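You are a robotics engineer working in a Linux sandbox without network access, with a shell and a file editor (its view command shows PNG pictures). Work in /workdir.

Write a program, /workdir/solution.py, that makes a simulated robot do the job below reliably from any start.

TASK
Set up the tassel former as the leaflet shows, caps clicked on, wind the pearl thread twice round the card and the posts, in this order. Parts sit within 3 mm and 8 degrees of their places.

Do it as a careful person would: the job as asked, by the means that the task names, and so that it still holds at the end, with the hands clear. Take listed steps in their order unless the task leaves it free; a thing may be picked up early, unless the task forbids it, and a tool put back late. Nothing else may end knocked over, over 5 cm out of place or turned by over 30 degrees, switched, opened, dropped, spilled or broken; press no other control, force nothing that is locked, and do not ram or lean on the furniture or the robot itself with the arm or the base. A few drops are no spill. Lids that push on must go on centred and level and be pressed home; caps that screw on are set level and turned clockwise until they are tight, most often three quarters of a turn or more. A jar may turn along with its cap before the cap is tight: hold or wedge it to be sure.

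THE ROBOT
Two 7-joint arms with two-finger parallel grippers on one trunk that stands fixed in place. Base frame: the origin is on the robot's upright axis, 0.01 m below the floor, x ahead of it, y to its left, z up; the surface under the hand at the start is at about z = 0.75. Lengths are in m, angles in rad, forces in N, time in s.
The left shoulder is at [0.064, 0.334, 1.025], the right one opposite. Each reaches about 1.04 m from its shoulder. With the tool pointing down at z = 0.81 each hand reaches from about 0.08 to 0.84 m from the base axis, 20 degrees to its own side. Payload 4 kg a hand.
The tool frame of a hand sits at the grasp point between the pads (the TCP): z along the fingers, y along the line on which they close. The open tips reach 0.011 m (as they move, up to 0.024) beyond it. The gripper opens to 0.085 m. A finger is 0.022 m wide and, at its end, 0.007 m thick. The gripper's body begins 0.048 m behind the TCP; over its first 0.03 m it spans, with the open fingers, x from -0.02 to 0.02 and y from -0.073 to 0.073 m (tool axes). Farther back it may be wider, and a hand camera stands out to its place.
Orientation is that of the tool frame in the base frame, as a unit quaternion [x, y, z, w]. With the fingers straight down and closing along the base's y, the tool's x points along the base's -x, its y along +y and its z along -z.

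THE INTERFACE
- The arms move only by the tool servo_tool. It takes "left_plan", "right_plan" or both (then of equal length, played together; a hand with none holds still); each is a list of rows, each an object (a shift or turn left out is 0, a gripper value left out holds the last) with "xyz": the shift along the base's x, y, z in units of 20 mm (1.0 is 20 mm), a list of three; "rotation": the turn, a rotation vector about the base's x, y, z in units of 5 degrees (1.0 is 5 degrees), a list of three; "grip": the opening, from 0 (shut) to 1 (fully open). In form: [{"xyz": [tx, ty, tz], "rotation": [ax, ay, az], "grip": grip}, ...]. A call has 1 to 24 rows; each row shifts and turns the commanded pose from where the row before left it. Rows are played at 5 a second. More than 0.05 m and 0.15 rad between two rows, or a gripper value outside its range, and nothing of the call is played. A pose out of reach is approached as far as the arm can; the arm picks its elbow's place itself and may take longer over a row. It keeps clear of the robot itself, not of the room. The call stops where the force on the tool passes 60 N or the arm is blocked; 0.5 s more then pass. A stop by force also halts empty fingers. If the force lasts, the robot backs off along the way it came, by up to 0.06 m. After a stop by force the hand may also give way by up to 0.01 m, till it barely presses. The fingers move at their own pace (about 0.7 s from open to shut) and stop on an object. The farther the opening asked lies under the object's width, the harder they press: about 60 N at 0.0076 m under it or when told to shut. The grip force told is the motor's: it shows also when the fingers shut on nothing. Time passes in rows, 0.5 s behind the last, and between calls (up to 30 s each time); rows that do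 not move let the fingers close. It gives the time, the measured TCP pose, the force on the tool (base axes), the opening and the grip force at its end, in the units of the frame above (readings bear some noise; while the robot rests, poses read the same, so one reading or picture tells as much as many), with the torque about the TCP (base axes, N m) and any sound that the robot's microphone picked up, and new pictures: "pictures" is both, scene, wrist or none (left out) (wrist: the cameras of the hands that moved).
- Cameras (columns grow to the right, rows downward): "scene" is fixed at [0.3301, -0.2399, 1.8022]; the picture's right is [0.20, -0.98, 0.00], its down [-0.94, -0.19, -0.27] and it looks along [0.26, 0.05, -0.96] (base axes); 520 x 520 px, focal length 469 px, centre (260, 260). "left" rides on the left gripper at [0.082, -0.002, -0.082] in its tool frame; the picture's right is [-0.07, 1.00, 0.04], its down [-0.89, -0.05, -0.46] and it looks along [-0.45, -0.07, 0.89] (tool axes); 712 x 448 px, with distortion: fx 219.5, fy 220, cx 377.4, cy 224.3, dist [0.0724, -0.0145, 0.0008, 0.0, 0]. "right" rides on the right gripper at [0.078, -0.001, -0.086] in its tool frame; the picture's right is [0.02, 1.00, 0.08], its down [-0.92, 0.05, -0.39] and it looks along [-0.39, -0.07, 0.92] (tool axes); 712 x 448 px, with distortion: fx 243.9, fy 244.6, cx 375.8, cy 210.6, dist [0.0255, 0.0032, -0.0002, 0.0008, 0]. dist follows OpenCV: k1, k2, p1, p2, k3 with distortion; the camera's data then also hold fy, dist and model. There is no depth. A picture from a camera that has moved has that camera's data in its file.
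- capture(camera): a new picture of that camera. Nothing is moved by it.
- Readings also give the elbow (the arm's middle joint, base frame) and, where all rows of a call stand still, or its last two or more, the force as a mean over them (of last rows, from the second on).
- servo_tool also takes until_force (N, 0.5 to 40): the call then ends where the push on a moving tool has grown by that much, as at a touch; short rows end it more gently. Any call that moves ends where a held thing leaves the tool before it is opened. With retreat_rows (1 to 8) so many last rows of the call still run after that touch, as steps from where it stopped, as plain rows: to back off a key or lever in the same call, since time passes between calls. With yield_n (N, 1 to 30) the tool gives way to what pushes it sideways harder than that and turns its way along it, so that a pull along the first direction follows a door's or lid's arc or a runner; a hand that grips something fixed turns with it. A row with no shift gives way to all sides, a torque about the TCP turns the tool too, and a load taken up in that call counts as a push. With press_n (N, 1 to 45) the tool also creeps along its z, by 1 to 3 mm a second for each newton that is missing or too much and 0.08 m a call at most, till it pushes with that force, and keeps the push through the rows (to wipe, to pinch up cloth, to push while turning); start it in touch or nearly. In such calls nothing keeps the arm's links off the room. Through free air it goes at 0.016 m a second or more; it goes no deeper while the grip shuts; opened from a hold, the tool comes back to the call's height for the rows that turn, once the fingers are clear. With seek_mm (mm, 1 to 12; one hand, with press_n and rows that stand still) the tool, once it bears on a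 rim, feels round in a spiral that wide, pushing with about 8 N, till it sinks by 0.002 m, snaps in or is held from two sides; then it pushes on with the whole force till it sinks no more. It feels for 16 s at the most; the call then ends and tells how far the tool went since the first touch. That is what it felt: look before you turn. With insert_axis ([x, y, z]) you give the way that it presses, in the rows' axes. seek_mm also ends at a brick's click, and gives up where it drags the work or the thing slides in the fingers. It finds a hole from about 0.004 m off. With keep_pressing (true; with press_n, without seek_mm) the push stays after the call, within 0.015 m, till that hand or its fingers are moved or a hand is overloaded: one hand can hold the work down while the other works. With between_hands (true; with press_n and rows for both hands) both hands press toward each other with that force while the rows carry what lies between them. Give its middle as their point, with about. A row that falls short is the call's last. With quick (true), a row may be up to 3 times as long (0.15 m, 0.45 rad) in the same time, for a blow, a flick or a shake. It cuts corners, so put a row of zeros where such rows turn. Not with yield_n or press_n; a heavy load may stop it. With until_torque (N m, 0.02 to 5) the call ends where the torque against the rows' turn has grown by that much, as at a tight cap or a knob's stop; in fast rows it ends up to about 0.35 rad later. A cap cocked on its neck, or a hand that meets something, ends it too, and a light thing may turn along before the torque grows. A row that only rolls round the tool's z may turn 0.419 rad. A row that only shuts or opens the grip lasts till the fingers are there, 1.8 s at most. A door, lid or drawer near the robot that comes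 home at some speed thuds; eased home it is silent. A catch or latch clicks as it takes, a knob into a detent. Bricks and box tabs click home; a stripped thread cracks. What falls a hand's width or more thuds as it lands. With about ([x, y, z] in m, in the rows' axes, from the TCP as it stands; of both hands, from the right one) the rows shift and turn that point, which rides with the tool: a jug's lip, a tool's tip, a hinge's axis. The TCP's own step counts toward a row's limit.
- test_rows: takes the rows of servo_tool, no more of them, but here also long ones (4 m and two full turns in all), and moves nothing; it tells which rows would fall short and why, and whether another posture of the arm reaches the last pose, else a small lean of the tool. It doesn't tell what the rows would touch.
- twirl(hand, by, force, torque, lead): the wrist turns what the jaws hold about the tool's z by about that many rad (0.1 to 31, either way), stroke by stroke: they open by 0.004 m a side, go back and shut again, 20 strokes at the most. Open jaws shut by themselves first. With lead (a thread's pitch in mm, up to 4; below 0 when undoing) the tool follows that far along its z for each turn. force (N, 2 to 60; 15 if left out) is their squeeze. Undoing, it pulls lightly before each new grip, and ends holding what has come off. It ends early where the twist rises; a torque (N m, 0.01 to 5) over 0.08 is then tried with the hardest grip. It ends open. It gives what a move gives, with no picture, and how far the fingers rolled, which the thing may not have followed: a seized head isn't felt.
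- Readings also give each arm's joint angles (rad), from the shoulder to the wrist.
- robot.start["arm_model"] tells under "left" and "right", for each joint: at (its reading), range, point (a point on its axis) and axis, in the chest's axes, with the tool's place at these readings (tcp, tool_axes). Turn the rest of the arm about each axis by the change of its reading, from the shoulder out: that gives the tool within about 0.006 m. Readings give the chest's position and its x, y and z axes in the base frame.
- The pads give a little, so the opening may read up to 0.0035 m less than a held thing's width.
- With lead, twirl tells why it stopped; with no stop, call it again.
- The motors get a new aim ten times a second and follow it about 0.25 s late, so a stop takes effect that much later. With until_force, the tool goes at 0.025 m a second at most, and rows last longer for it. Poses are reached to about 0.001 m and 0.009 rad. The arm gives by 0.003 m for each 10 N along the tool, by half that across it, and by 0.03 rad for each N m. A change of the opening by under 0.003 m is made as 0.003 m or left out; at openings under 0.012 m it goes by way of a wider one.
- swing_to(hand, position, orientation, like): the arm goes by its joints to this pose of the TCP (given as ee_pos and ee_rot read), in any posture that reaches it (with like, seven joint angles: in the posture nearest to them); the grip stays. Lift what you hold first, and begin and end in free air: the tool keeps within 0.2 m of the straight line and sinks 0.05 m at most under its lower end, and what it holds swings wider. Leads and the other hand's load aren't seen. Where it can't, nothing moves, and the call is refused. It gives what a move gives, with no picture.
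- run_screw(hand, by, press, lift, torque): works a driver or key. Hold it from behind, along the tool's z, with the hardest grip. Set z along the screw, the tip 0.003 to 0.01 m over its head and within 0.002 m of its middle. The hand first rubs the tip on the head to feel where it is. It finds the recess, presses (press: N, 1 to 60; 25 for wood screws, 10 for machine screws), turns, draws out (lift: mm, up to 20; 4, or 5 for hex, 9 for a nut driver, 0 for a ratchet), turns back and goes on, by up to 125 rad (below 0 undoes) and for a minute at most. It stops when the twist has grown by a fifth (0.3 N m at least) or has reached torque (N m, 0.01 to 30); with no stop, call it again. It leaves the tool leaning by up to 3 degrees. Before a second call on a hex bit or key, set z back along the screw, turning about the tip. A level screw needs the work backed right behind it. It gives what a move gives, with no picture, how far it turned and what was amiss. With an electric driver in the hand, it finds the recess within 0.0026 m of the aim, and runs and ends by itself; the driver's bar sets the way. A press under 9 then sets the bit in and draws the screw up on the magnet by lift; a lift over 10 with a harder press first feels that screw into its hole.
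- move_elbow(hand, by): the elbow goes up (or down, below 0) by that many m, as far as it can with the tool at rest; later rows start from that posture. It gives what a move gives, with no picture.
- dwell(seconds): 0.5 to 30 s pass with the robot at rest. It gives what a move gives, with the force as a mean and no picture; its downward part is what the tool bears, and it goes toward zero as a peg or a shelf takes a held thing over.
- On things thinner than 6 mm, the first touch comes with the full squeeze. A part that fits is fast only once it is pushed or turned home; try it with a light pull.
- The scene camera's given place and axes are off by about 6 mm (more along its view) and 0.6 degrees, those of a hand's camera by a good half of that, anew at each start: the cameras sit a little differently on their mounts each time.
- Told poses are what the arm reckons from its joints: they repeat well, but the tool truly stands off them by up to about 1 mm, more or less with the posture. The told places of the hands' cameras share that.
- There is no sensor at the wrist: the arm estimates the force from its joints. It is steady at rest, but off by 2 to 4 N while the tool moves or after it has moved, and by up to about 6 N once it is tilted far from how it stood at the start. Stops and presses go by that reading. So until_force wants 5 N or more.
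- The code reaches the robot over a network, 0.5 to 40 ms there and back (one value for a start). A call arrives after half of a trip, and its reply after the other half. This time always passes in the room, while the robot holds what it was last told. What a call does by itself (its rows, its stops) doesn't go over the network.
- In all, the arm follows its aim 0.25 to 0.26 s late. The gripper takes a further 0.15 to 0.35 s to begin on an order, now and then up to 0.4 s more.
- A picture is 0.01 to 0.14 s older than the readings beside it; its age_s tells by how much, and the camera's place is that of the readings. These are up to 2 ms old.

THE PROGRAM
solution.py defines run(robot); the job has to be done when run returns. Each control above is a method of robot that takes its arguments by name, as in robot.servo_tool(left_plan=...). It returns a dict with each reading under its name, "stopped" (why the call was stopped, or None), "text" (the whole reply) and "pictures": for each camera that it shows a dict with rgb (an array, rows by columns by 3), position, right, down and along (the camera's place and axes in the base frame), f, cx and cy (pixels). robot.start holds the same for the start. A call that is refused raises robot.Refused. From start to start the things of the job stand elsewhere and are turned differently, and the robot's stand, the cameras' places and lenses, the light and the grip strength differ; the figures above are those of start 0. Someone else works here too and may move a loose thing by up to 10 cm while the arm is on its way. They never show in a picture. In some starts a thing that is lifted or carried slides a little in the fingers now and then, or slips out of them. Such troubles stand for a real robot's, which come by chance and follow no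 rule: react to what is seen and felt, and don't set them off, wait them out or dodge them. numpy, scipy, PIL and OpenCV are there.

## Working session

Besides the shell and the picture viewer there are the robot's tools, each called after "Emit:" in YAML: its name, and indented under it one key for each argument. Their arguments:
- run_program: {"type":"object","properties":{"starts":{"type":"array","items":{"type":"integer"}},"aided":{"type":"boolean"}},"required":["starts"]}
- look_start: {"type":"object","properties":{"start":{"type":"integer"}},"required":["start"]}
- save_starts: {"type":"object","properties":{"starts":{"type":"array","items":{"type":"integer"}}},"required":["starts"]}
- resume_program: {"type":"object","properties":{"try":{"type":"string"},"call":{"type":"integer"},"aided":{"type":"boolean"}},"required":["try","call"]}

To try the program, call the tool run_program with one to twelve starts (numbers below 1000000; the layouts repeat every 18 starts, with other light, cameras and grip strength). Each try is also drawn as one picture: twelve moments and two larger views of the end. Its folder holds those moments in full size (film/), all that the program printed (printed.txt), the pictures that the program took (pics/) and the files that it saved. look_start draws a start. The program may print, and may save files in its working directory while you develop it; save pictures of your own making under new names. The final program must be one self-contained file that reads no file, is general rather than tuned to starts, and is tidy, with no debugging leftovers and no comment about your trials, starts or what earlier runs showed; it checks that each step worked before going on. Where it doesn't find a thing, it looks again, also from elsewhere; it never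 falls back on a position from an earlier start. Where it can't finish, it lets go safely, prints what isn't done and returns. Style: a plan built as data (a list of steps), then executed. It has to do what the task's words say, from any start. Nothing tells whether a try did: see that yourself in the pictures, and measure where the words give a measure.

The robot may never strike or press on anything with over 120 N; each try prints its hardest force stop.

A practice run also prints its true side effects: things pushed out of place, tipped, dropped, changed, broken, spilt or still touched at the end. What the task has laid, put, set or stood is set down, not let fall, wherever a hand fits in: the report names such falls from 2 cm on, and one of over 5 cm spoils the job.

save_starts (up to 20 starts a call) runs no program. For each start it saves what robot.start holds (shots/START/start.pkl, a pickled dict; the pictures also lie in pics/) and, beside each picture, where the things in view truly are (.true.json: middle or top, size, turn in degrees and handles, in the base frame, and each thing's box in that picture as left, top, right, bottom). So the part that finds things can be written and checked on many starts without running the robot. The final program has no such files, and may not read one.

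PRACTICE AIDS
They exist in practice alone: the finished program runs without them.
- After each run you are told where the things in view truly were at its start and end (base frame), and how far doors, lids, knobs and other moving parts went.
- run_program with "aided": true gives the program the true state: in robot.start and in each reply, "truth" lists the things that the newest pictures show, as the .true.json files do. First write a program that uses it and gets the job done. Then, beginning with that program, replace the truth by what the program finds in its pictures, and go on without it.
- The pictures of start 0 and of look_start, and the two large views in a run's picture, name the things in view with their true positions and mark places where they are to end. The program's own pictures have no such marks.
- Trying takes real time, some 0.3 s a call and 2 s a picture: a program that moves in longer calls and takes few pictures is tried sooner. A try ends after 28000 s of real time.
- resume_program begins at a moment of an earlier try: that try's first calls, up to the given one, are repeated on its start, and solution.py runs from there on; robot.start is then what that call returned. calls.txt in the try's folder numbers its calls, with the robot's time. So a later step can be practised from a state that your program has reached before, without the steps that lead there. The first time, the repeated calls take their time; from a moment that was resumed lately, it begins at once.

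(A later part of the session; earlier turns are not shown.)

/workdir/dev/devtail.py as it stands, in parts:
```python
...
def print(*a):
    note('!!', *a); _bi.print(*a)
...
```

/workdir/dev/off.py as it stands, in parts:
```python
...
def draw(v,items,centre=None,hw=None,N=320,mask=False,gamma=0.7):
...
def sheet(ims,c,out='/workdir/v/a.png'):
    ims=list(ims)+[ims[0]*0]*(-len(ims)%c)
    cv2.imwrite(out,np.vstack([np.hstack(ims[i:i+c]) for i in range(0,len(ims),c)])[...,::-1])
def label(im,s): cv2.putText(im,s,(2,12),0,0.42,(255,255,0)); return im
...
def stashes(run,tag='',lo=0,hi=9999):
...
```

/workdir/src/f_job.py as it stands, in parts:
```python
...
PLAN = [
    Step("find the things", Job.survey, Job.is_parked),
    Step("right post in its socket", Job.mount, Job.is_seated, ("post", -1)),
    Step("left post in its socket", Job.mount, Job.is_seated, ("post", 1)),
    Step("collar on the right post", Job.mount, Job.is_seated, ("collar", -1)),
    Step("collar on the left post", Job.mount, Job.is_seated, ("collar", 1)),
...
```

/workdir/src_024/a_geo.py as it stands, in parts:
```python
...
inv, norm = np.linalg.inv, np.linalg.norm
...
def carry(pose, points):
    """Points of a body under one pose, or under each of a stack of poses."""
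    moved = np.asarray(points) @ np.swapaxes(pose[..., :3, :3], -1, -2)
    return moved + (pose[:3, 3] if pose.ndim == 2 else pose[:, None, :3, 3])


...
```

View /workdir/v/a.png

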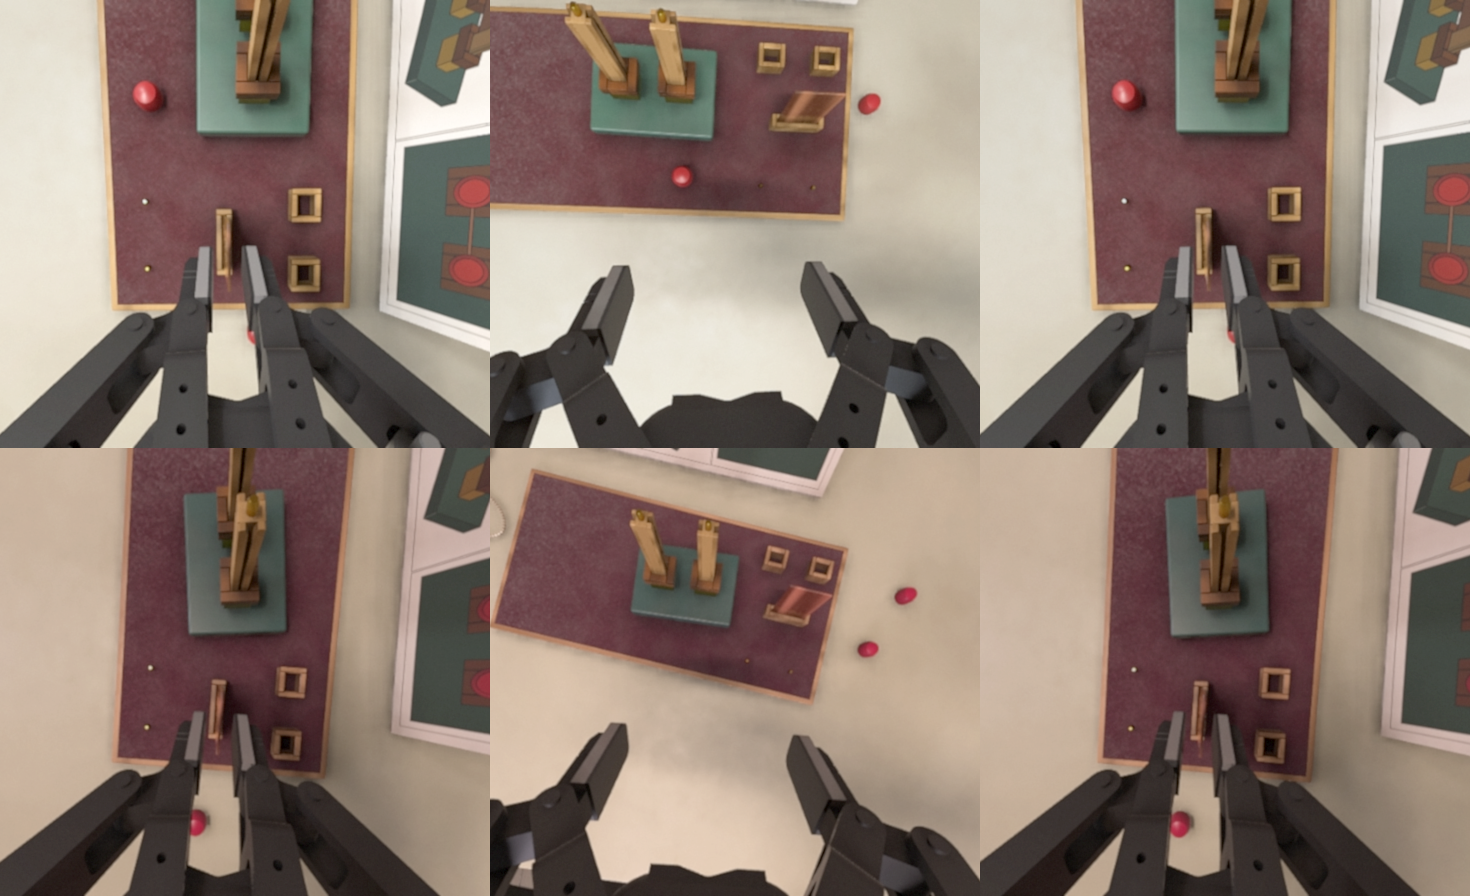

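```bash
cd /workdir/dev; cat > upto_card.py <<'E'

PLAN[:] = PLAN[:6] + PLAN[-1:]
TRIES = 2
E
python3 mkdrop.py "{18:('card',0,0.05),19:('card',0,0.08),20:('card',0,0.11),22:('card',0,0.14),23:('card',0,0.17),24:('card',0,0.2),25:('card',0,0.23),26:('card',0,0.26),27:('card',0,0.065),28:('card',0,0.1),29:('card',0,0.13),30:('card',0,0.16)}" && python3 build.py drop.py upto_card.py; sed -n '/^def make_shapes/,$p' ../src/a_geo.py
```

```text
def make_shapes(scale):
    """The things of the job. Each has z up and its long level axis along y when in its place."""
    colours = dict(board=None, felt=None, stand="green", post="wood", pin="wood", collar="wood", card="wood",
                   cap="red", bead="teal")
    shapes = {name: Shape(scale, colour) for name, colour in colours.items()}
    board, felt, stand, post, pin, collar, card, cap, bead = shapes.values()
    board.block((0, 0, -5.7), (119.5, 239.6, 4.7), 25)
    for shape in (board, felt):
        shape.ring(0.4 * Z, (112.5, 232.4), Z, 0, 25)
    for x, y in POST_HOLDERS:
        board.solid((x, y, 9), (12.5, 14.5, 9))
    board.solid((*CARD_HOLDER, 9), (6.5, 29.5, 9))
    stand.solid((0, 0, 7.5), (49.3, 68.9, 7), 20)
    stand.ring(14.4 * Z, (49.9, 69.8), Z, 1, 14)
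    stand.ring(0.7 * Z, (49.3, 68.9), -Z, 1, 14)
    for y in (SOCKET_Y, -SOCKET_Y):
        stand.solid((0, y, 25.4), (12.4, 14.4, 10.4))
        stand.ring(y * Y + 35.8 * Z, (13, 15.2), Z, 1, 14)
        stand.ring(y * Y + 15.1 * Z, (12.4, 14.4), -Z, 1, 14)
    stand.smooth[:] = True
    post.block((0, 0, 0), (7, 9, 56), 14, 9)
    pin.solid((0, 0, 0), (7, 9, 56))
    for shape in (post, pin):
        shape.turned([(3, 56), (3, 60), (3, 63), (2, 65), (0, 66)], 6)
        shape.solid((0, 0, 60.5), (2, 2, 4.5))
    for face, z in itertools.product((Y, -Y), (-25, 10, 48)):
        post.hollow(9 * face + z * Z, face, [4.3 * X, -4.3 * X])
    for up in (Z, -Z):
        collar.ring(6 * up, (16.6, 18.6), up, 1, 12)
        collar.ring(4.5 * up, (7.6, 9.6), up, -1, 12)
    for a, b in itertools.product((X, -X), (Y, -Y)):
        collar.edge(16.6 * a + 18.6 * b - 6 * Z, 16.6 * a + 18.6 * b + 6 * Z, a, b, 12)
    for sign in (-1, 1):
        collar.solid((0, sign * 14.1, 0), (16.6, 4.5, 6), 9)
        collar.solid((sign * 12.1, 0, 0), (4.5, 9.6, 6), 9)
    card.block((0, 0, 0), (1, 24, 40), 12, 12)
    cap.turned([(0, -9), (11.4, -9), (12.1, -4), (11.7, 1), (9.4, 7.5), (0, 9.2)], 16)
    cap.hollow(-9 * Z, -Z, [[7 * np.cos(t), 7 * np.sin(t), 0] for t in range(6)])
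    cap.solid((0, 0, 0), (10.5, 10.5, 9))
    bead.turned([(0, -7.5), (5, -7.5), (8.6, -3), (8.6, 3), (5, 7.5), (0, 7.5)], 12)
    bead.solid((0, 0, 0), (7.5, 7.5, 7.5))
    return shapes


def tip_reach(gap):
    """How far the fingertips stand beyond the TCP at this opening."""
    return np.sqrt(0.0575 ** 2 - (gap / 2 - 0.0055) ** 2) - 0.0332


def leaflet_shape():
    """The leaflet with its dark panel, from the middle of its lower edge; x runs up the sheet."""
    leaflet = Shape(1, "green")
    leaflet.solid((163, 0, -8), (163, 210, 8))
    leaflet.solid((64.5, -130.5, 0), (48.5, 70.5, 0.1), 14)
    leaflet.ring(np.array([64.5, -130.5, 0]), (48.5, 70.5), Z, 0, 20)
    return leaflet


def pad_shape():
    """The clean edges of a finger pad, from the middle of its inner face's tip."""
    pad = Shape(1, trust=4)
    for a, b, step in (((-7, 0.2, 0.9), (7, 0.2, 0.9), 4), ((-11, 0.2, -5), (-11, 0.2, -25), 4),
                       ((10, 1.2, -1.2), (10, 5.7, -1.2), 1.5)):
        pad.edge(np.array(a), np.array(b), X, -X, step)
    return pad


def gripper_boxes(gap, camera):
    """The gripper at this opening, with its camera and wrist, as boxes in the tool frame."""
    tip, boxes = tip_reach(gap), []
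    for side in (-1, 1):
        def link(a, b, width, thickness):
            a, b = np.array([0, side * a[0], a[1]]), np.array([0, side * b[0], b[1]])
            along = unit(b - a)
            axes = np.c_[X, np.cross(along, X), along]
            boxes.append((frame((a + b) / 2, axes), np.array([width, thickness, norm(b - a) / 2])))
        y = gap / 2
        link((y + 0.00375, tip), (y + 0.00375, tip - 0.0375), 0.011, 0.00375)
        link((y + 0.006, tip - 0.008), (y + 0.011, tip - 0.04), 0.008, 0.005)
        link((y + 0.003, tip - 0.042), (y + 0.032, tip - 0.052), 0.0135, 0.009)
        link((y + 0.007, tip - 0.042), (0.0127, -0.078), 0.0195, 0.007)
        link((y + 0.0255, tip - 0.051), (0.055 + 0.3 * y, -0.085), 0.0135, 0.007)
    boxes.append((frame([0, 0, -0.063]), np.array([0.02, 0.02, 0.015])))
    boxes.append((frame([0, 0, -0.112]), np.array([0.038, 0.045, 0.039])))
    boxes.append((frame([0, 0, -0.24]), np.array([0.047, 0.047, 0.09])))
    boxes.append((frame(camera - [0, 0, 0.015]), np.array([0.025, 0.035, 0.025])))
    return boxes
```

Emit:
run_program:
  starts: [18,19,20,22,23,24,25,26,28,29]
  aided: true

```text
start 18: the program ran to its end; ended at 532 s after 220 calls; force stops 0; side effects: none; picture: runs/025_start18/film.png
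truly, at the start (base frame, m): grooved post middle [0.647, -0.351, 0.815], turned 81.0 degrees; post collar middle [0.522, -0.25, 0.764], turned 148.0 degrees; grooved post middle [0.676, -0.426, 0.815], turned 94.0 degrees; post collar middle [0.496, -0.068, 0.764], turned -169.0 degrees; laminate former card middle [0.606, -0.401, 0.796], turned -86.0 degrees; red post cap middle [0.508, -0.389, 0.767], turned 145.0 degrees; red post cap middle [0.648, -0.517, 0.758], turned 19.0 degrees; pearl thread middle [0.758, 0.2, 0.753]; card top [0.619, -0.222, 0.831], turned 92.0 degrees; winding stand middle [0.62, -0.249, 0.776], turned -88.0 degrees; maroon winding board middle [0.598, -0.245, 0.763], turned -86.0 degrees
truly, at the end (base frame, m): grooved post middle [0.621, -0.277, 0.83], turned 92.0 degrees; post collar middle [0.62, -0.277, 0.798], turned 92.0 degrees; grooved post middle [0.619, -0.222, 0.83], turned 91.0 degrees; post collar middle [0.62, -0.221, 0.798], turned 91.0 degrees; laminate former card middle [0.62, -0.248, 0.84], turned -88.0 degrees; red post cap middle [0.508, -0.389, 0.767], turned 145.0 degrees; red post cap middle [0.648, -0.517, 0.758], turned 19.0 degrees; pearl thread middle [0.758, 0.2, 0.753]; card top [0.619, -0.222, 0.831], turned 92.0 degrees; winding stand middle [0.62, -0.249, 0.776], turned -88.0 degrees; maroon winding board middle [0.598, -0.245, 0.763], turned -86.0 degrees; teal end bead middle [0.76, 0.327, 0.759], turned 110.0 degrees; pink kurti middle [0.605, -0.777, 0.781], its own corners (two of the hem, then the upper outer ends) [[0.605, -0.698, 0.751], [0.609, -0.77, 0.751], [0.504, -0.821, 0.751], [0.685, -0.727, 0.751]], the middle of its top edge [0.577, -0.86, 0.755], 20% lying open; former leaflet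 middle [0.853, -0.283, 0.882], turned -93.0 degrees
TEST: fingers opened on purpose at [ 0.601 -0.406  0.906]
card in the grooves: the card slipped out of the fingers
The former is set up and the thread is wound twice round it.

start 19: the program ran to its end; ended at 545 s after 224 calls; force stops 0; side effects: none; picture: runs/025_start19/film.png
truly, at the start (base frame, m): grooved post middle [0.658, -0.304, 0.817], turned 89.0 degrees; post collar middle [0.469, -0.103, 0.762], turned -141.0 degrees; grooved post middle [0.657, -0.365, 0.817], turned 89.0 degrees; post collar middle [0.498, -0.017, 0.765], turned -135.0 degrees; laminate former card middle [0.588, -0.334, 0.797], turned -91.0 degrees; red post cap middle [0.494, -0.185, 0.768], turned 175.0 degrees; red post cap middle [0.689, -0.389, 0.768], turned 150.0 degrees; pearl thread middle [0.681, 0.241, 0.754]; card top [0.62, -0.15, 0.834], turned 75.0 degrees; winding stand middle [0.613, -0.177, 0.776], turned -105.0 degrees; maroon winding board middle [0.593, -0.174, 0.763], turned -91.0 degrees; teal end bead middle [0.597, 0.329, 0.759], turned 97.0 degrees; pink kurti middle [0.606, -0.708, 0.782], its own corners (two of the hem, then the upper outer ends) [[0.602, -0.628, 0.751], [0.61, -0.701, 0.751], [0.507, -0.756, 0.751], [0.683, -0.654, 0.751]], the middle of its top edge [0.582, -0.791, 0.755], 20% lying open; former leaflet middle [0.857, -0.201, 0.882], turned -94.0 degrees; reel holder middle [0.812, 0.184, 0.773], turned -83.0 degrees
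truly, at the end (base frame, m): grooved post middle [0.606, -0.205, 0.832], turned 75.0 degrees; post collar middle [0.62, -0.15, 0.799], turned 75.0 degrees; grooved post middle [0.62, -0.15, 0.832], turned 75.0 degrees; post collar middle [0.606, -0.205, 0.799], turned -105.0 degrees; laminate former card middle [0.541, -0.321, 0.76], turned -87.0 degrees; red post cap middle [0.494, -0.185, 0.768], turned 175.0 degrees; red post cap middle [0.69, -0.389, 0.768], turned 150.0 degrees; pearl thread middle [0.681, 0.241, 0.754]; card top [0.62, -0.15, 0.834], turned 75.0 degrees; teal end bead middle [0.597, 0.329, 0.759], turned 97.0 degrees; pink kurti middle [0.606, -0.708, 0.782], its own corners (two of the hem, then the upper outer ends) [[0.602, -0.628, 0.751], [0.61, -0.701, 0.751], [0.507, -0.756, 0.751], [0.683, -0.654, 0.751]], the middle of its top edge [0.582, -0.791, 0.755], 20% lying open; winding stand middle [0.613, -0.177, 0.776], turned -105.0 degrees; maroon winding board middle [0.593, -0.174, 0.763], turned -91.0 degrees
TEST: fingers opened on purpose at [ 0.59  -0.339  0.934]
card in the grooves: the card slipped out of the fingers
card in the grooves: the card is not where it was
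Not done: card in the grooves

start 20: the program ran to its end; ended at 477 s after 193 calls; force stops 0; side effects: none; picture: runs/025_start20/film.png
truly, at the start (base frame, m): grooved post middle [0.673, -0.264, 0.8], turned 86.0 degrees; post collar middle [0.58, 0.04, 0.749], turned 84.0 degrees; grooved post middle [0.669, -0.325, 0.8], turned 86.0 degrees; post collar middle [0.487, -0.022, 0.739], turned -68.0 degrees; laminate former card middle [0.602, -0.29, 0.781], turned -94.0 degrees; red post cap middle [0.531, -0.11, 0.751], turned 33.0 degrees; red post cap middle [0.525, -0.412, 0.742], turned 81.0 degrees; pearl thread middle [0.761, 0.244, 0.737]; card top [0.631, -0.083, 0.817], turned 79.0 degrees; yellow thumb nut middle [0.722, -0.345, 1.39], turned 86.0 degrees; yellow thumb nut middle [0.726, -0.286, 1.39], turned 86.0 degrees; yellow thumb nut middle [0.718, -0.405, 1.39], turned 86.0 degrees; winding stand middle [0.625, -0.11, 0.76], turned -101.0 degrees; maroon winding board middle [0.616, -0.133, 0.747], turned -94.0 degrees; teal end bead middle [0.657, 0.332, 0.743], turned 125.0 degrees; twister crank middle [0.734, -0.164, 1.401], turned -94.0 degrees
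truly, at the end (base frame, m): grooved post middle [0.62, -0.138, 0.815], turned 79.0 degrees; post collar middle [0.619, -0.138, 0.783], turned 79.0 degrees; grooved post middle [0.631, -0.083, 0.815], turned 79.0 degrees; post collar middle [0.631, -0.083, 0.783], turned -101.0 degrees; laminate former card middle [0.625, -0.11, 0.826], turned -101.0 degrees; red post cap middle [0.531, -0.11, 0.751], turned 33.0 degrees; red post cap middle [0.525, -0.412, 0.742], turned 81.0 degrees; pearl thread middle [0.761, 0.244, 0.737]; card top [0.631, -0.083, 0.817], turned 79.0 degrees; teal end bead middle [0.657, 0.332, 0.743], turned 125.0 degrees; pink kurti middle [0.599, -0.666, 0.765], its own corners (two of the hem, then the upper outer ends) [[0.599, -0.586, 0.735], [0.603, -0.659, 0.735], [0.497, -0.708, 0.735], [0.679, -0.616, 0.735]], the middle of its top edge [0.57, -0.748, 0.739], 20% lying open; maroon winding board middle [0.617, -0.133, 0.747], turned -94.0 degrees
TEST: fingers opened on purpose at [ 0.605 -0.295  0.943]
card in the grooves: the card slipped out of the fingers
The former is set up and the thread is wound twice round it.

start 22: the program ran to its end; ended at 472 s after 197 calls; force stops 0; side effects: none; picture: runs/025_start22/film.png
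truly, at the start (base frame, m): grooved post middle [0.78, -0.223, 0.81], turned 94.0 degrees; post collar middle [0.668, 0.103, 0.756], turned 102.0 degrees; grooved post middle [0.763, -0.299, 0.81], turned 77.0 degrees; post collar middle [0.619, -0.188, 0.756], turned -172.0 degrees; laminate former card middle [0.71, -0.261, 0.79], turned -86.0 degrees; red post cap middle [0.568, -0.143, 0.749], turned -53.0 degrees; red post cap middle [0.638, -0.115, 0.759], turned -67.0 degrees; pearl thread middle [0.779, 0.268, 0.744]; card top [0.707, -0.051, 0.827], turned 108.0 degrees; teal end bead middle [0.671, 0.353, 0.75], turned 85.0 degrees; winding stand middle [0.716, -0.079, 0.768], turned -72.0 degrees; maroon winding board middle [0.701, -0.096, 0.754], turned -86.0 degrees
truly, at the end (base frame, m): grooved post middle [0.725, -0.106, 0.825], turned 108.0 degrees; post collar middle [0.725, -0.106, 0.792], turned 108.0 degrees; grooved post middle [0.707, -0.051, 0.825], turned 108.0 degrees; post collar middle [0.707, -0.051, 0.792], turned 108.0 degrees; laminate former card middle [0.716, -0.078, 0.837], turned -71.0 degrees; red post cap middle [0.568, -0.143, 0.749], turned -53.0 degrees; red post cap middle [0.638, -0.115, 0.759], turned -67.0 degrees; pearl thread middle [0.779, 0.268, 0.744]; card top [0.707, -0.051, 0.827], turned 108.0 degrees; teal end bead middle [0.671, 0.353, 0.75], turned 85.0 degrees; pink kurti middle [0.761, -0.626, 0.772], its own corners (two of the hem, then the upper outer ends) [[0.751, -0.548, 0.742], [0.765, -0.619, 0.742], [0.667, -0.683, 0.741], [0.834, -0.566, 0.741]], the middle of its top edge [0.745, -0.712, 0.745], 20% lying open
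TEST: fingers opened on purpose at [ 0.713 -0.267  0.979]
card in the grooves: the card slipped out of the fingers
The former is set up and the thread is wound twice round it.

start 23: the program ran to its end; ended at 771 s after 315 calls; force stops 0; side effects: none; picture: runs/025_start23/film.png
truly, at the start (base frame, m): grooved post middle [0.721, -0.301, 0.814], turned 102.0 degrees; post collar middle [0.572, 0.047, 0.759], turned 112.0 degrees; grooved post middle [0.685, -0.402, 0.814], turned 84.0 degrees; post collar middle [0.586, -0.015, 0.761], turned -67.0 degrees; laminate former card middle [0.643, -0.354, 0.794], turned -97.0 degrees; red post cap middle [0.528, -0.463, 0.754], turned 84.0 degrees; red post cap middle [0.546, -0.073, 0.754], turned 60.0 degrees; pearl thread middle [0.913, 0.178, 0.748]; card top [0.688, -0.172, 0.831], turned 73.0 degrees; winding stand middle [0.679, -0.2, 0.772], turned -107.0 degrees; maroon winding board middle [0.665, -0.191, 0.759], turned -97.0 degrees
truly, at the end (base frame, m): grooved post middle [0.671, -0.228, 0.83], turned 72.0 degrees; post collar middle [0.688, -0.172, 0.796], turned 73.0 degrees; grooved post middle [0.688, -0.172, 0.83], turned 73.0 degrees; post collar middle [0.67, -0.228, 0.796], turned -108.0 degrees; laminate former card middle [0.591, -0.323, 0.76], turned -97.0 degrees; red post cap middle [0.528, -0.463, 0.754], turned 84.0 degrees; red post cap middle [0.546, -0.073, 0.754], turned 60.0 degrees; pearl thread middle [0.913, 0.178, 0.748]; card top [0.688, -0.172, 0.831], turned 73.0 degrees; pink kurti middle [0.622, -0.722, 0.777], its own corners (two of the hem, then the upper outer ends) [[0.627, -0.643, 0.746], [0.627, -0.716, 0.746], [0.519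, -0.76, 0.746], [0.705, -0.677, 0.746]], the middle of its top edge [0.59, -0.803, 0.75], 20% lying open; winding stand middle [0.679, -0.2, 0.772], turned -107.0 degrees; maroon winding board middle [0.665, -0.191, 0.759], turned -97.0 degrees; teal end bead middle [0.833, 0.348, 0.754], turned 64.0 degrees
TEST: fingers opened on purpose at [ 0.65  -0.335  0.988]
card in the grooves: the card slipped out of the fingers
card in the grooves: the card does not come to lie as needed
Not done: card in the grooves

start 24: the program ran to its end; ended at 748 s after 318 calls; force stops 0; side effects: none; picture: runs/025_start24/film.png
truly, at the start (base frame, m): grooved post middle [0.704, -0.286, 0.806], turned 74.0 degrees; post collar middle [0.678, 0.093, 0.751], turned 139.0 degrees; grooved post middle [0.727, -0.344, 0.806], turned 89.0 degrees; post collar middle [0.53, -0.288, 0.75], turned -67.0 degrees; laminate former card middle [0.658, -0.312, 0.787], turned -91.0 degrees; red post cap middle [0.595, -0.183, 0.757], turned 62.0 degrees; red post cap middle [0.686, -0.405, 0.748], turned 171.0 degrees; pearl thread middle [0.726, 0.164, 0.743]; card top [0.688, -0.124, 0.823], turned 88.0 degrees; maroon winding board middle [0.665, -0.151, 0.752], turned -91.0 degrees; winding stand middle [0.687, -0.152, 0.766], turned -92.0 degrees; teal end bead middle [0.634, 0.253, 0.749], turned 129.0 degrees; pink kurti middle [0.671, -0.685, 0.771], its own corners (two of the hem, then the upper outer ends) [[0.668, -0.605, 0.741], [0.675, -0.678, 0.74], [0.571, -0.732, 0.74], [0.749, -0.632, 0.74]], the middle of its top edge [0.646, -0.768, 0.744], 20% lying open
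truly, at the end (base frame, m): grooved post middle [0.685, -0.181, 0.822], turned 88.0 degrees; post collar middle [0.685, -0.181, 0.789], turned 88.0 degrees; grooved post middle [0.688, -0.124, 0.822], turned 87.0 degrees; post collar middle [0.688, -0.123, 0.789], turned -93.0 degrees; laminate former card middle [0.624, -0.253, 0.75], turned -84.0 degrees; red post cap middle [0.594, -0.183, 0.757], turned 62.0 degrees; red post cap middle [0.686, -0.405, 0.748], turned 171.0 degrees; pearl thread middle [0.726, 0.164, 0.743]; card top [0.688, -0.124, 0.823], turned 88.0 degrees; pink kurti middle [0.671, -0.685, 0.771], its own corners (two of the hem, then the upper outer ends) [[0.668, -0.605, 0.741], [0.675, -0.678, 0.74], [0.571, -0.732, 0.74], [0.749, -0.632, 0.74]], the middle of its top edge [0.646, -0.768, 0.744], 20% lying open; maroon winding board middle [0.665, -0.151, 0.752], turned -91.0 degrees; winding stand middle [0.687, -0.152, 0.766], turned -92.0 degrees
TEST: fingers opened on purpose at [ 0.663 -0.264  0.984]
card in the grooves: the card slipped out of the fingers
card in the grooves: the card does not come to lie as needed
Not done: card in the grooves

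start 25: the program ran to its end; ended at 529 s after 215 calls; force stops 0; side effects: none; picture: runs/025_start25/film.png
truly, at the start (base frame, m): grooved post middle [0.729, -0.201, 0.811], turned 89.0 degrees; post collar middle [0.571, -0.165, 0.761], turned -65.0 degrees; grooved post middle [0.735, -0.234, 0.811], turned 100.0 degrees; post collar middle [0.58, 0.187, 0.751], turned -98.0 degrees; laminate former card middle [0.661, -0.231, 0.792], turned -91.0 degrees; red post cap middle [0.728, -0.391, 0.754], turned -98.0 degrees; red post cap middle [0.643, -0.355, 0.754], turned -3.0 degrees; pearl thread middle [0.779, 0.29, 0.749]; card top [0.666, -0.064, 0.828], turned 95.0 degrees; teal end bead middle [0.601, 0.337, 0.755], turned 128.0 degrees; winding stand middle [0.669, -0.092, 0.772], turned -85.0 degrees; maroon winding board middle [0.666, -0.074, 0.759], turned -91.0 degrees; pink kurti middle [0.727, -0.63, 0.777], its own corners (two of the hem, then the upper outer ends) [[0.717, -0.552, 0.747], [0.73, -0.623, 0.747], [0.632, -0.686, 0.747], [0.8, -0.571, 0.747]], the middle of its top edge [0.71, -0.716, 0.751], 20% lying open
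truly, at the end (base frame, m): grooved post middle [0.666, -0.064, 0.826], turned 95.0 degrees; post collar middle [0.671, -0.119, 0.794], turned -85.0 degrees; grooved post middle [0.671, -0.119, 0.826], turned 95.0 degrees; post collar middle [0.666, -0.064, 0.794], turned -85.0 degrees; laminate former card middle [0.619, -0.196, 0.764], turned 20.0 degrees; red post cap middle [0.728, -0.391, 0.754], turned -98.0 degrees; red post cap middle [0.643, -0.355, 0.754], turned -3.0 degrees; pearl thread middle [0.779, 0.29, 0.749]; card top [0.666, -0.064, 0.828], turned 95.0 degrees; teal end bead middle [0.601, 0.337, 0.755], turned 128.0 degrees; pink kurti middle [0.727, -0.63, 0.777], its own corners (two of the hem, then the upper outer ends) [[0.717, -0.552, 0.747], [0.73, -0.623, 0.747], [0.632, -0.686, 0.747], [0.8, -0.571, 0.747]], the middle of its top edge [0.71, -0.716, 0.751], 20% lying open
collar on the right post: the collar is no longer under the hand
TEST: fingers opened on purpose at [ 0.667 -0.144  0.99 ]
card in the grooves: the card slipped out of the fingers
card in the grooves: the card is not where it was
Not done: card in the grooves

start 26: the program ran to its end; ended at 658 s after 280 calls; force stops 0; side effects: none; picture: runs/025_start26/film.png
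truly, at the start (base frame, m): grooved post middle [0.708, -0.287, 0.816], turned 89.0 degrees; post collar middle [0.576, 0.067, 0.762], turned -109.0 degrees; grooved post middle [0.711, -0.351, 0.816], turned 92.0 degrees; post collar middle [0.511, -0.232, 0.76], turned -75.0 degrees; laminate former card middle [0.637, -0.322, 0.796], turned -88.0 degrees; red post cap middle [0.526, -0.348, 0.765], turned 157.0 degrees; red post cap middle [0.527, -0.141, 0.765], turned -152.0 degrees; pearl thread middle [0.727, 0.212, 0.751]; card top [0.625, -0.129, 0.833], turned 94.0 degrees; winding stand middle [0.626, -0.159, 0.774], turned -86.0 degrees; teal end bead middle [0.631, 0.262, 0.756], turned -157.0 degrees; maroon winding board middle [0.634, -0.156, 0.76], turned -88.0 degrees; pink kurti middle [0.675, -0.688, 0.778], its own corners (two of the hem, then the upper outer ends) [[0.667, -0.609, 0.748], [0.678, -0.681, 0.747], [0.578, -0.741, 0.747], [0.749, -0.63, 0.747]], the middle of its top edge [0.655, -0.773, 0.751], 20% lying open
truly, at the end (base frame, m): grooved post middle [0.628, -0.188, 0.832], turned 94.0 degrees; post collar middle [0.628, -0.188, 0.798], turned -86.0 degrees; grooved post middle [0.625, -0.129, 0.832], turned 93.0 degrees; post collar middle [0.625, -0.129, 0.798], turned -88.0 degrees; laminate former card middle [0.649, 0.125, 0.75], turned 5.0 degrees; red post cap middle [0.527, -0.348, 0.765], turned 157.0 degrees; red post cap middle [0.528, -0.141, 0.765], turned -152.0 degrees; pearl thread middle [0.727, 0.212, 0.751]; card top [0.625, -0.129, 0.833], turned 94.0 degrees; teal end bead middle [0.631, 0.262, 0.756], turned -156.0 degrees; pink kurti middle [0.675, -0.688, 0.778], its own corners (two of the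 hem, then the upper outer ends) [[0.667, -0.609, 0.748], [0.678, -0.681, 0.747], [0.578, -0.741, 0.747], [0.749, -0.63, 0.747]], the middle of its top edge [0.655, -0.773, 0.751], 20% lying open; winding stand middle [0.627, -0.158, 0.774], turned -86.0 degrees; maroon winding board middle [0.634, -0.156, 0.76], turned -88.0 degrees
TEST: fingers opened on purpose at [ 0.629 -0.192  0.99 ]
card in the grooves: the card slipped out of the fingers
card in the grooves: the card does not come to lie as needed
Not done: card in the grooves

start 28: the program ran to its end; ended at 453 s after 188 calls; force stops 0; side effects: none; picture: runs/025_start28/film.png
truly, at the start (base frame, m): grooved post middle [0.674, -0.28, 0.818], turned 87.0 degrees; post collar middle [0.514, -0.087, 0.765], turned 91.0 degrees; grooved post middle [0.651, -0.337, 0.818], turned 85.0 degrees; post collar middle [0.532, -0.202, 0.765], turned 154.0 degrees; laminate former card middle [0.601, -0.308, 0.798], turned -93.0 degrees; red post cap middle [0.493, -0.262, 0.768], turned 125.0 degrees; red post cap middle [0.516, -0.411, 0.758], turned -171.0 degrees; pearl thread middle [0.733, 0.293, 0.755]; card top [0.624, -0.099, 0.835], turned 73.0 degrees; winding stand middle [0.615, -0.127, 0.777], turned -107.0 degrees; maroon winding board middle [0.613, -0.145, 0.763], turned -93.0 degrees; pink kurti middle [0.603, -0.678, 0.781], its own corners (two of the hem, then the upper outer ends) [[0.603, -0.599, 0.751], [0.607, -0.671, 0.751], [0.502, -0.722, 0.75], [0.683, -0.628, 0.75]], the middle of its top edge [0.576, -0.761, 0.754], 20% lying open
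truly, at the end (base frame, m): grooved post middle [0.624, -0.099, 0.833], turned 73.0 degrees; post collar middle [0.607, -0.155, 0.8], turned 73.0 degrees; grooved post middle [0.607, -0.154, 0.833], turned 73.0 degrees; post collar middle [0.624, -0.098, 0.8], turned 73.0 degrees; laminate former card middle [0.554, -0.305, 0.76], turned -93.0 degrees; red post cap middle [0.494, -0.262, 0.768], turned 125.0 degrees; red post cap middle [0.516, -0.411, 0.758], turned -171.0 degrees; pearl thread middle [0.733, 0.293, 0.755]; card top [0.624, -0.099, 0.835], turned 73.0 degrees; pink kurti middle [0.603, -0.678, 0.781], its own corners (two of the hem, then the upper outer ends) [[0.603, -0.599, 0.751], [0.607, -0.671, 0.751], [0.502, -0.722, 0.75], [0.683, -0.628, 0.75]], the middle of its top edge [0.576, -0.761, 0.754], 20% lying open; teal end bead middle [0.703, 0.358, 0.759], turned 114.0 degrees; maroon winding board middle [0.614, -0.145, 0.763], turned -93.0 degrees; winding stand middle [0.616, -0.127, 0.777], turned -107.0 degrees
TEST: fingers opened on purpose at [ 0.603 -0.314  0.955]
card in the grooves: the card slipped out of the fingers
card in the grooves: the card is not where it was
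Not done: card in the grooves

start 29: the program ran to its end; ended at 465 s after 191 calls; force stops 0; side effects: none; picture: runs/025_start29/film.png
truly, at the start (base frame, m): grooved post middle [0.755, -0.217, 0.799], turned 95.0 degrees; post collar middle [0.595, 0.005, 0.748], turned -7.0 degrees; grooved post middle [0.751, -0.302, 0.799], turned 89.0 degrees; post collar middle [0.55, -0.1, 0.738], turned 159.0 degrees; laminate former card middle [0.682, -0.27, 0.78], turned -91.0 degrees; red post cap middle [0.599, -0.303, 0.751], turned 81.0 degrees; red post cap middle [0.711, -0.399, 0.741], turned 48.0 degrees; pearl thread middle [0.745, 0.311, 0.738]; card top [0.701, -0.078, 0.816], turned 103.0 degrees; winding stand middle [0.708, -0.105, 0.759], turned -77.0 degrees; maroon winding board middle [0.689, -0.111, 0.746], turned -91.0 degrees
truly, at the end (base frame, m): grooved post middle [0.715, -0.133, 0.815], turned 103.0 degrees; post collar middle [0.715, -0.132, 0.782], turned -77.0 degrees; grooved post middle [0.702, -0.078, 0.815], turned 103.0 degrees; post collar middle [0.702, -0.078, 0.782], turned 103.0 degrees; laminate former card middle [0.709, -0.106, 0.826], turned -77.0 degrees; red post cap middle [0.599, -0.303, 0.751], turned 81.0 degrees; red post cap middle [0.711, -0.399, 0.741], turned 48.0 degrees; pearl thread middle [0.745, 0.311, 0.738]; card top [0.702, -0.078, 0.816], turned 103.0 degrees; teal end bead middle [0.669, 0.433, 0.742], turned 96.0 degrees; pink kurti middle [0.695, -0.644, 0.764], its own corners (two of the hem, then the upper outer ends) [[0.693, -0.565, 0.734], [0.699, -0.637, 0.734], [0.596, -0.691, 0.734], [0.774, -0.591, 0.734]], the middle of its top edge [0.671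, -0.728, 0.738], 20% lying open
TEST: fingers opened on purpose at [ 0.684 -0.275  0.96 ]
card in the grooves: the card slipped out of the fingers
The former is set up and the thread is wound twice round it.
```

```bash
cd /workdir/dev; for s in 19 23 24 25 26 28; do echo "-- $s"; sed -n '/TEST/,$p' ../runs/025_start$s/log.txt | grep -E "plan|push|inspect|hunt" | cut -c1-120 | head -5; done; cat > t71.py <<'E'
from off import *
ims=[]
for st in (19,23,24,25,26,28):
    for s,job,V,part in list(stashes('025_%d'%st,'hunt card'))[:1]:
        t=s['truth']['laminate former card'][1][0]; print(st,t['centre'],t['tilt'],t['yaw'],carry(inv(job.bench.board),np.array(t['centre']))/job.bench.k)
        ims+=[label(draw(v,[],np.array(t['centre']),0.1,N=330),str(st)) for v in V[:2]]
sheet(ims,4)
E
python3 t71.py
```

```text
-- 19
#179 hunt card [0.20 0.16 0.05 0.12 0.11 0.00] None
#195 hunt card [0.35 0.56 0.14 0.29 0.13 0.12] <1.4 0.0 1.2 y0 t79/103>
#202 inspect card [0.63] <-0.9 -0.1 0.1 y0 t77/103>
#202  push right [0.58 -0.38 0.79] [-60.7 22.0 0.00] [-0.05 0.05 0.00]
#206  pushed [-0.05 0.05 0.00] [-0.20 -1.30 0.80]
-- 23
#159 hunt card [0.79 0.57 0.16 0.10 0.04 -0.01] <-0.8 0.5 -1.6 y-0 t95/84>
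#166 inspect card [0.77] <-0.5 0.2 -1.1 y-0 t96/84>
#166  push right [0.66 -0.31 0.78] [23.3 10.0 0.00] [-0.05 -0.01 0.00]
#170  pushed [-0.05 -0.01 0.00] [0.70 -1.10 1.20]
#179 inspect card [0.12] <-19.6 2.2 -5.7 y-0 t89/84>
-- 24
#169 hunt card [0.84 0.22 0.07 0.19 0.06 0.03] <-1.7 -1.5 -0.2 y0 t90/90>
#176 inspect card [0.85] <-1.4 -1.4 -0.2 y0 t90/90>
#176  push right [0.69 -0.26 0.78] [-1.57 22.0 0.00] [-0.08 0.00 0.00]
#180  pushed [-0.08 0.00 0.00] [2.4 0.00 2.2]
#189 inspect card [-0.12] <-56.0 -6.0 -2.6 y85 t90/90>
-- 25
#190 hunt card [0.71 0.29 0.35 0.16 0.02 -0.01] <0.1 -0.6 -0.7 y0 t92/87>
#196 inspect card [0.83] <-0.0 -0.5 -0.3 y0 t93/87>
#196  push right [0.70 -0.19 0.80] [29.1 22.0 0.00] [-0.08 0.00 0.00]
#200  pushed [-0.08 0.00 0.00] [1.30 0.60 2.1]
#208 inspect card [0.08] <-37.3 -0.6 -9.9 y-21 t90/90>
-- 26
#177 hunt card [0.84 0.60 0.13 -0.03 -0.05 -0.05] <1.2 0.4 -1.1 y-1 t91/90>
#183 inspect card [0.83] <1.0 -0.1 -0.4 y-0 t90/90>
#183  push right [0.51 0.01 0.78] [32.3 10.0 0.00] [0.05 0.00 0.00]
#187  pushed [0.05 0.00 0.00] [-0.40 2.9 3.2]
#194 inspect card [0.85] <0.2 0.4 -0.6 y0 t90/90>
-- 28
#173 hunt card [0.37 0.21 0.23 0.23 0.13 0.11] <15.0 -0.7 6.6 y0 t78/90>
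#180 inspect card [0.20] <15.3 -0.3 6.1 y1 t77/90>
19 [0.545, -0.333, 0.769] 103 -91.0 [ -48.74 -167.41   10.88]
23 [0.591, -0.323, 0.76] 84 -97.0 [ -58.46 -141.73    6.89]
24 [0.628, -0.255, 0.75] 90 -87.0 [ -34.39 -108.59    1.62]
25 [0.643, -0.191, 0.772] 87 43.0 [ -22.93 -124.35   18.41]
26 [0.558, 0.007, 0.757] 90 12.0 [-69.41 167.62   1.86]
28 [0.554, -0.305, 0.76] 90 -93.0 [ -51.82 -166.89    2.01]
```

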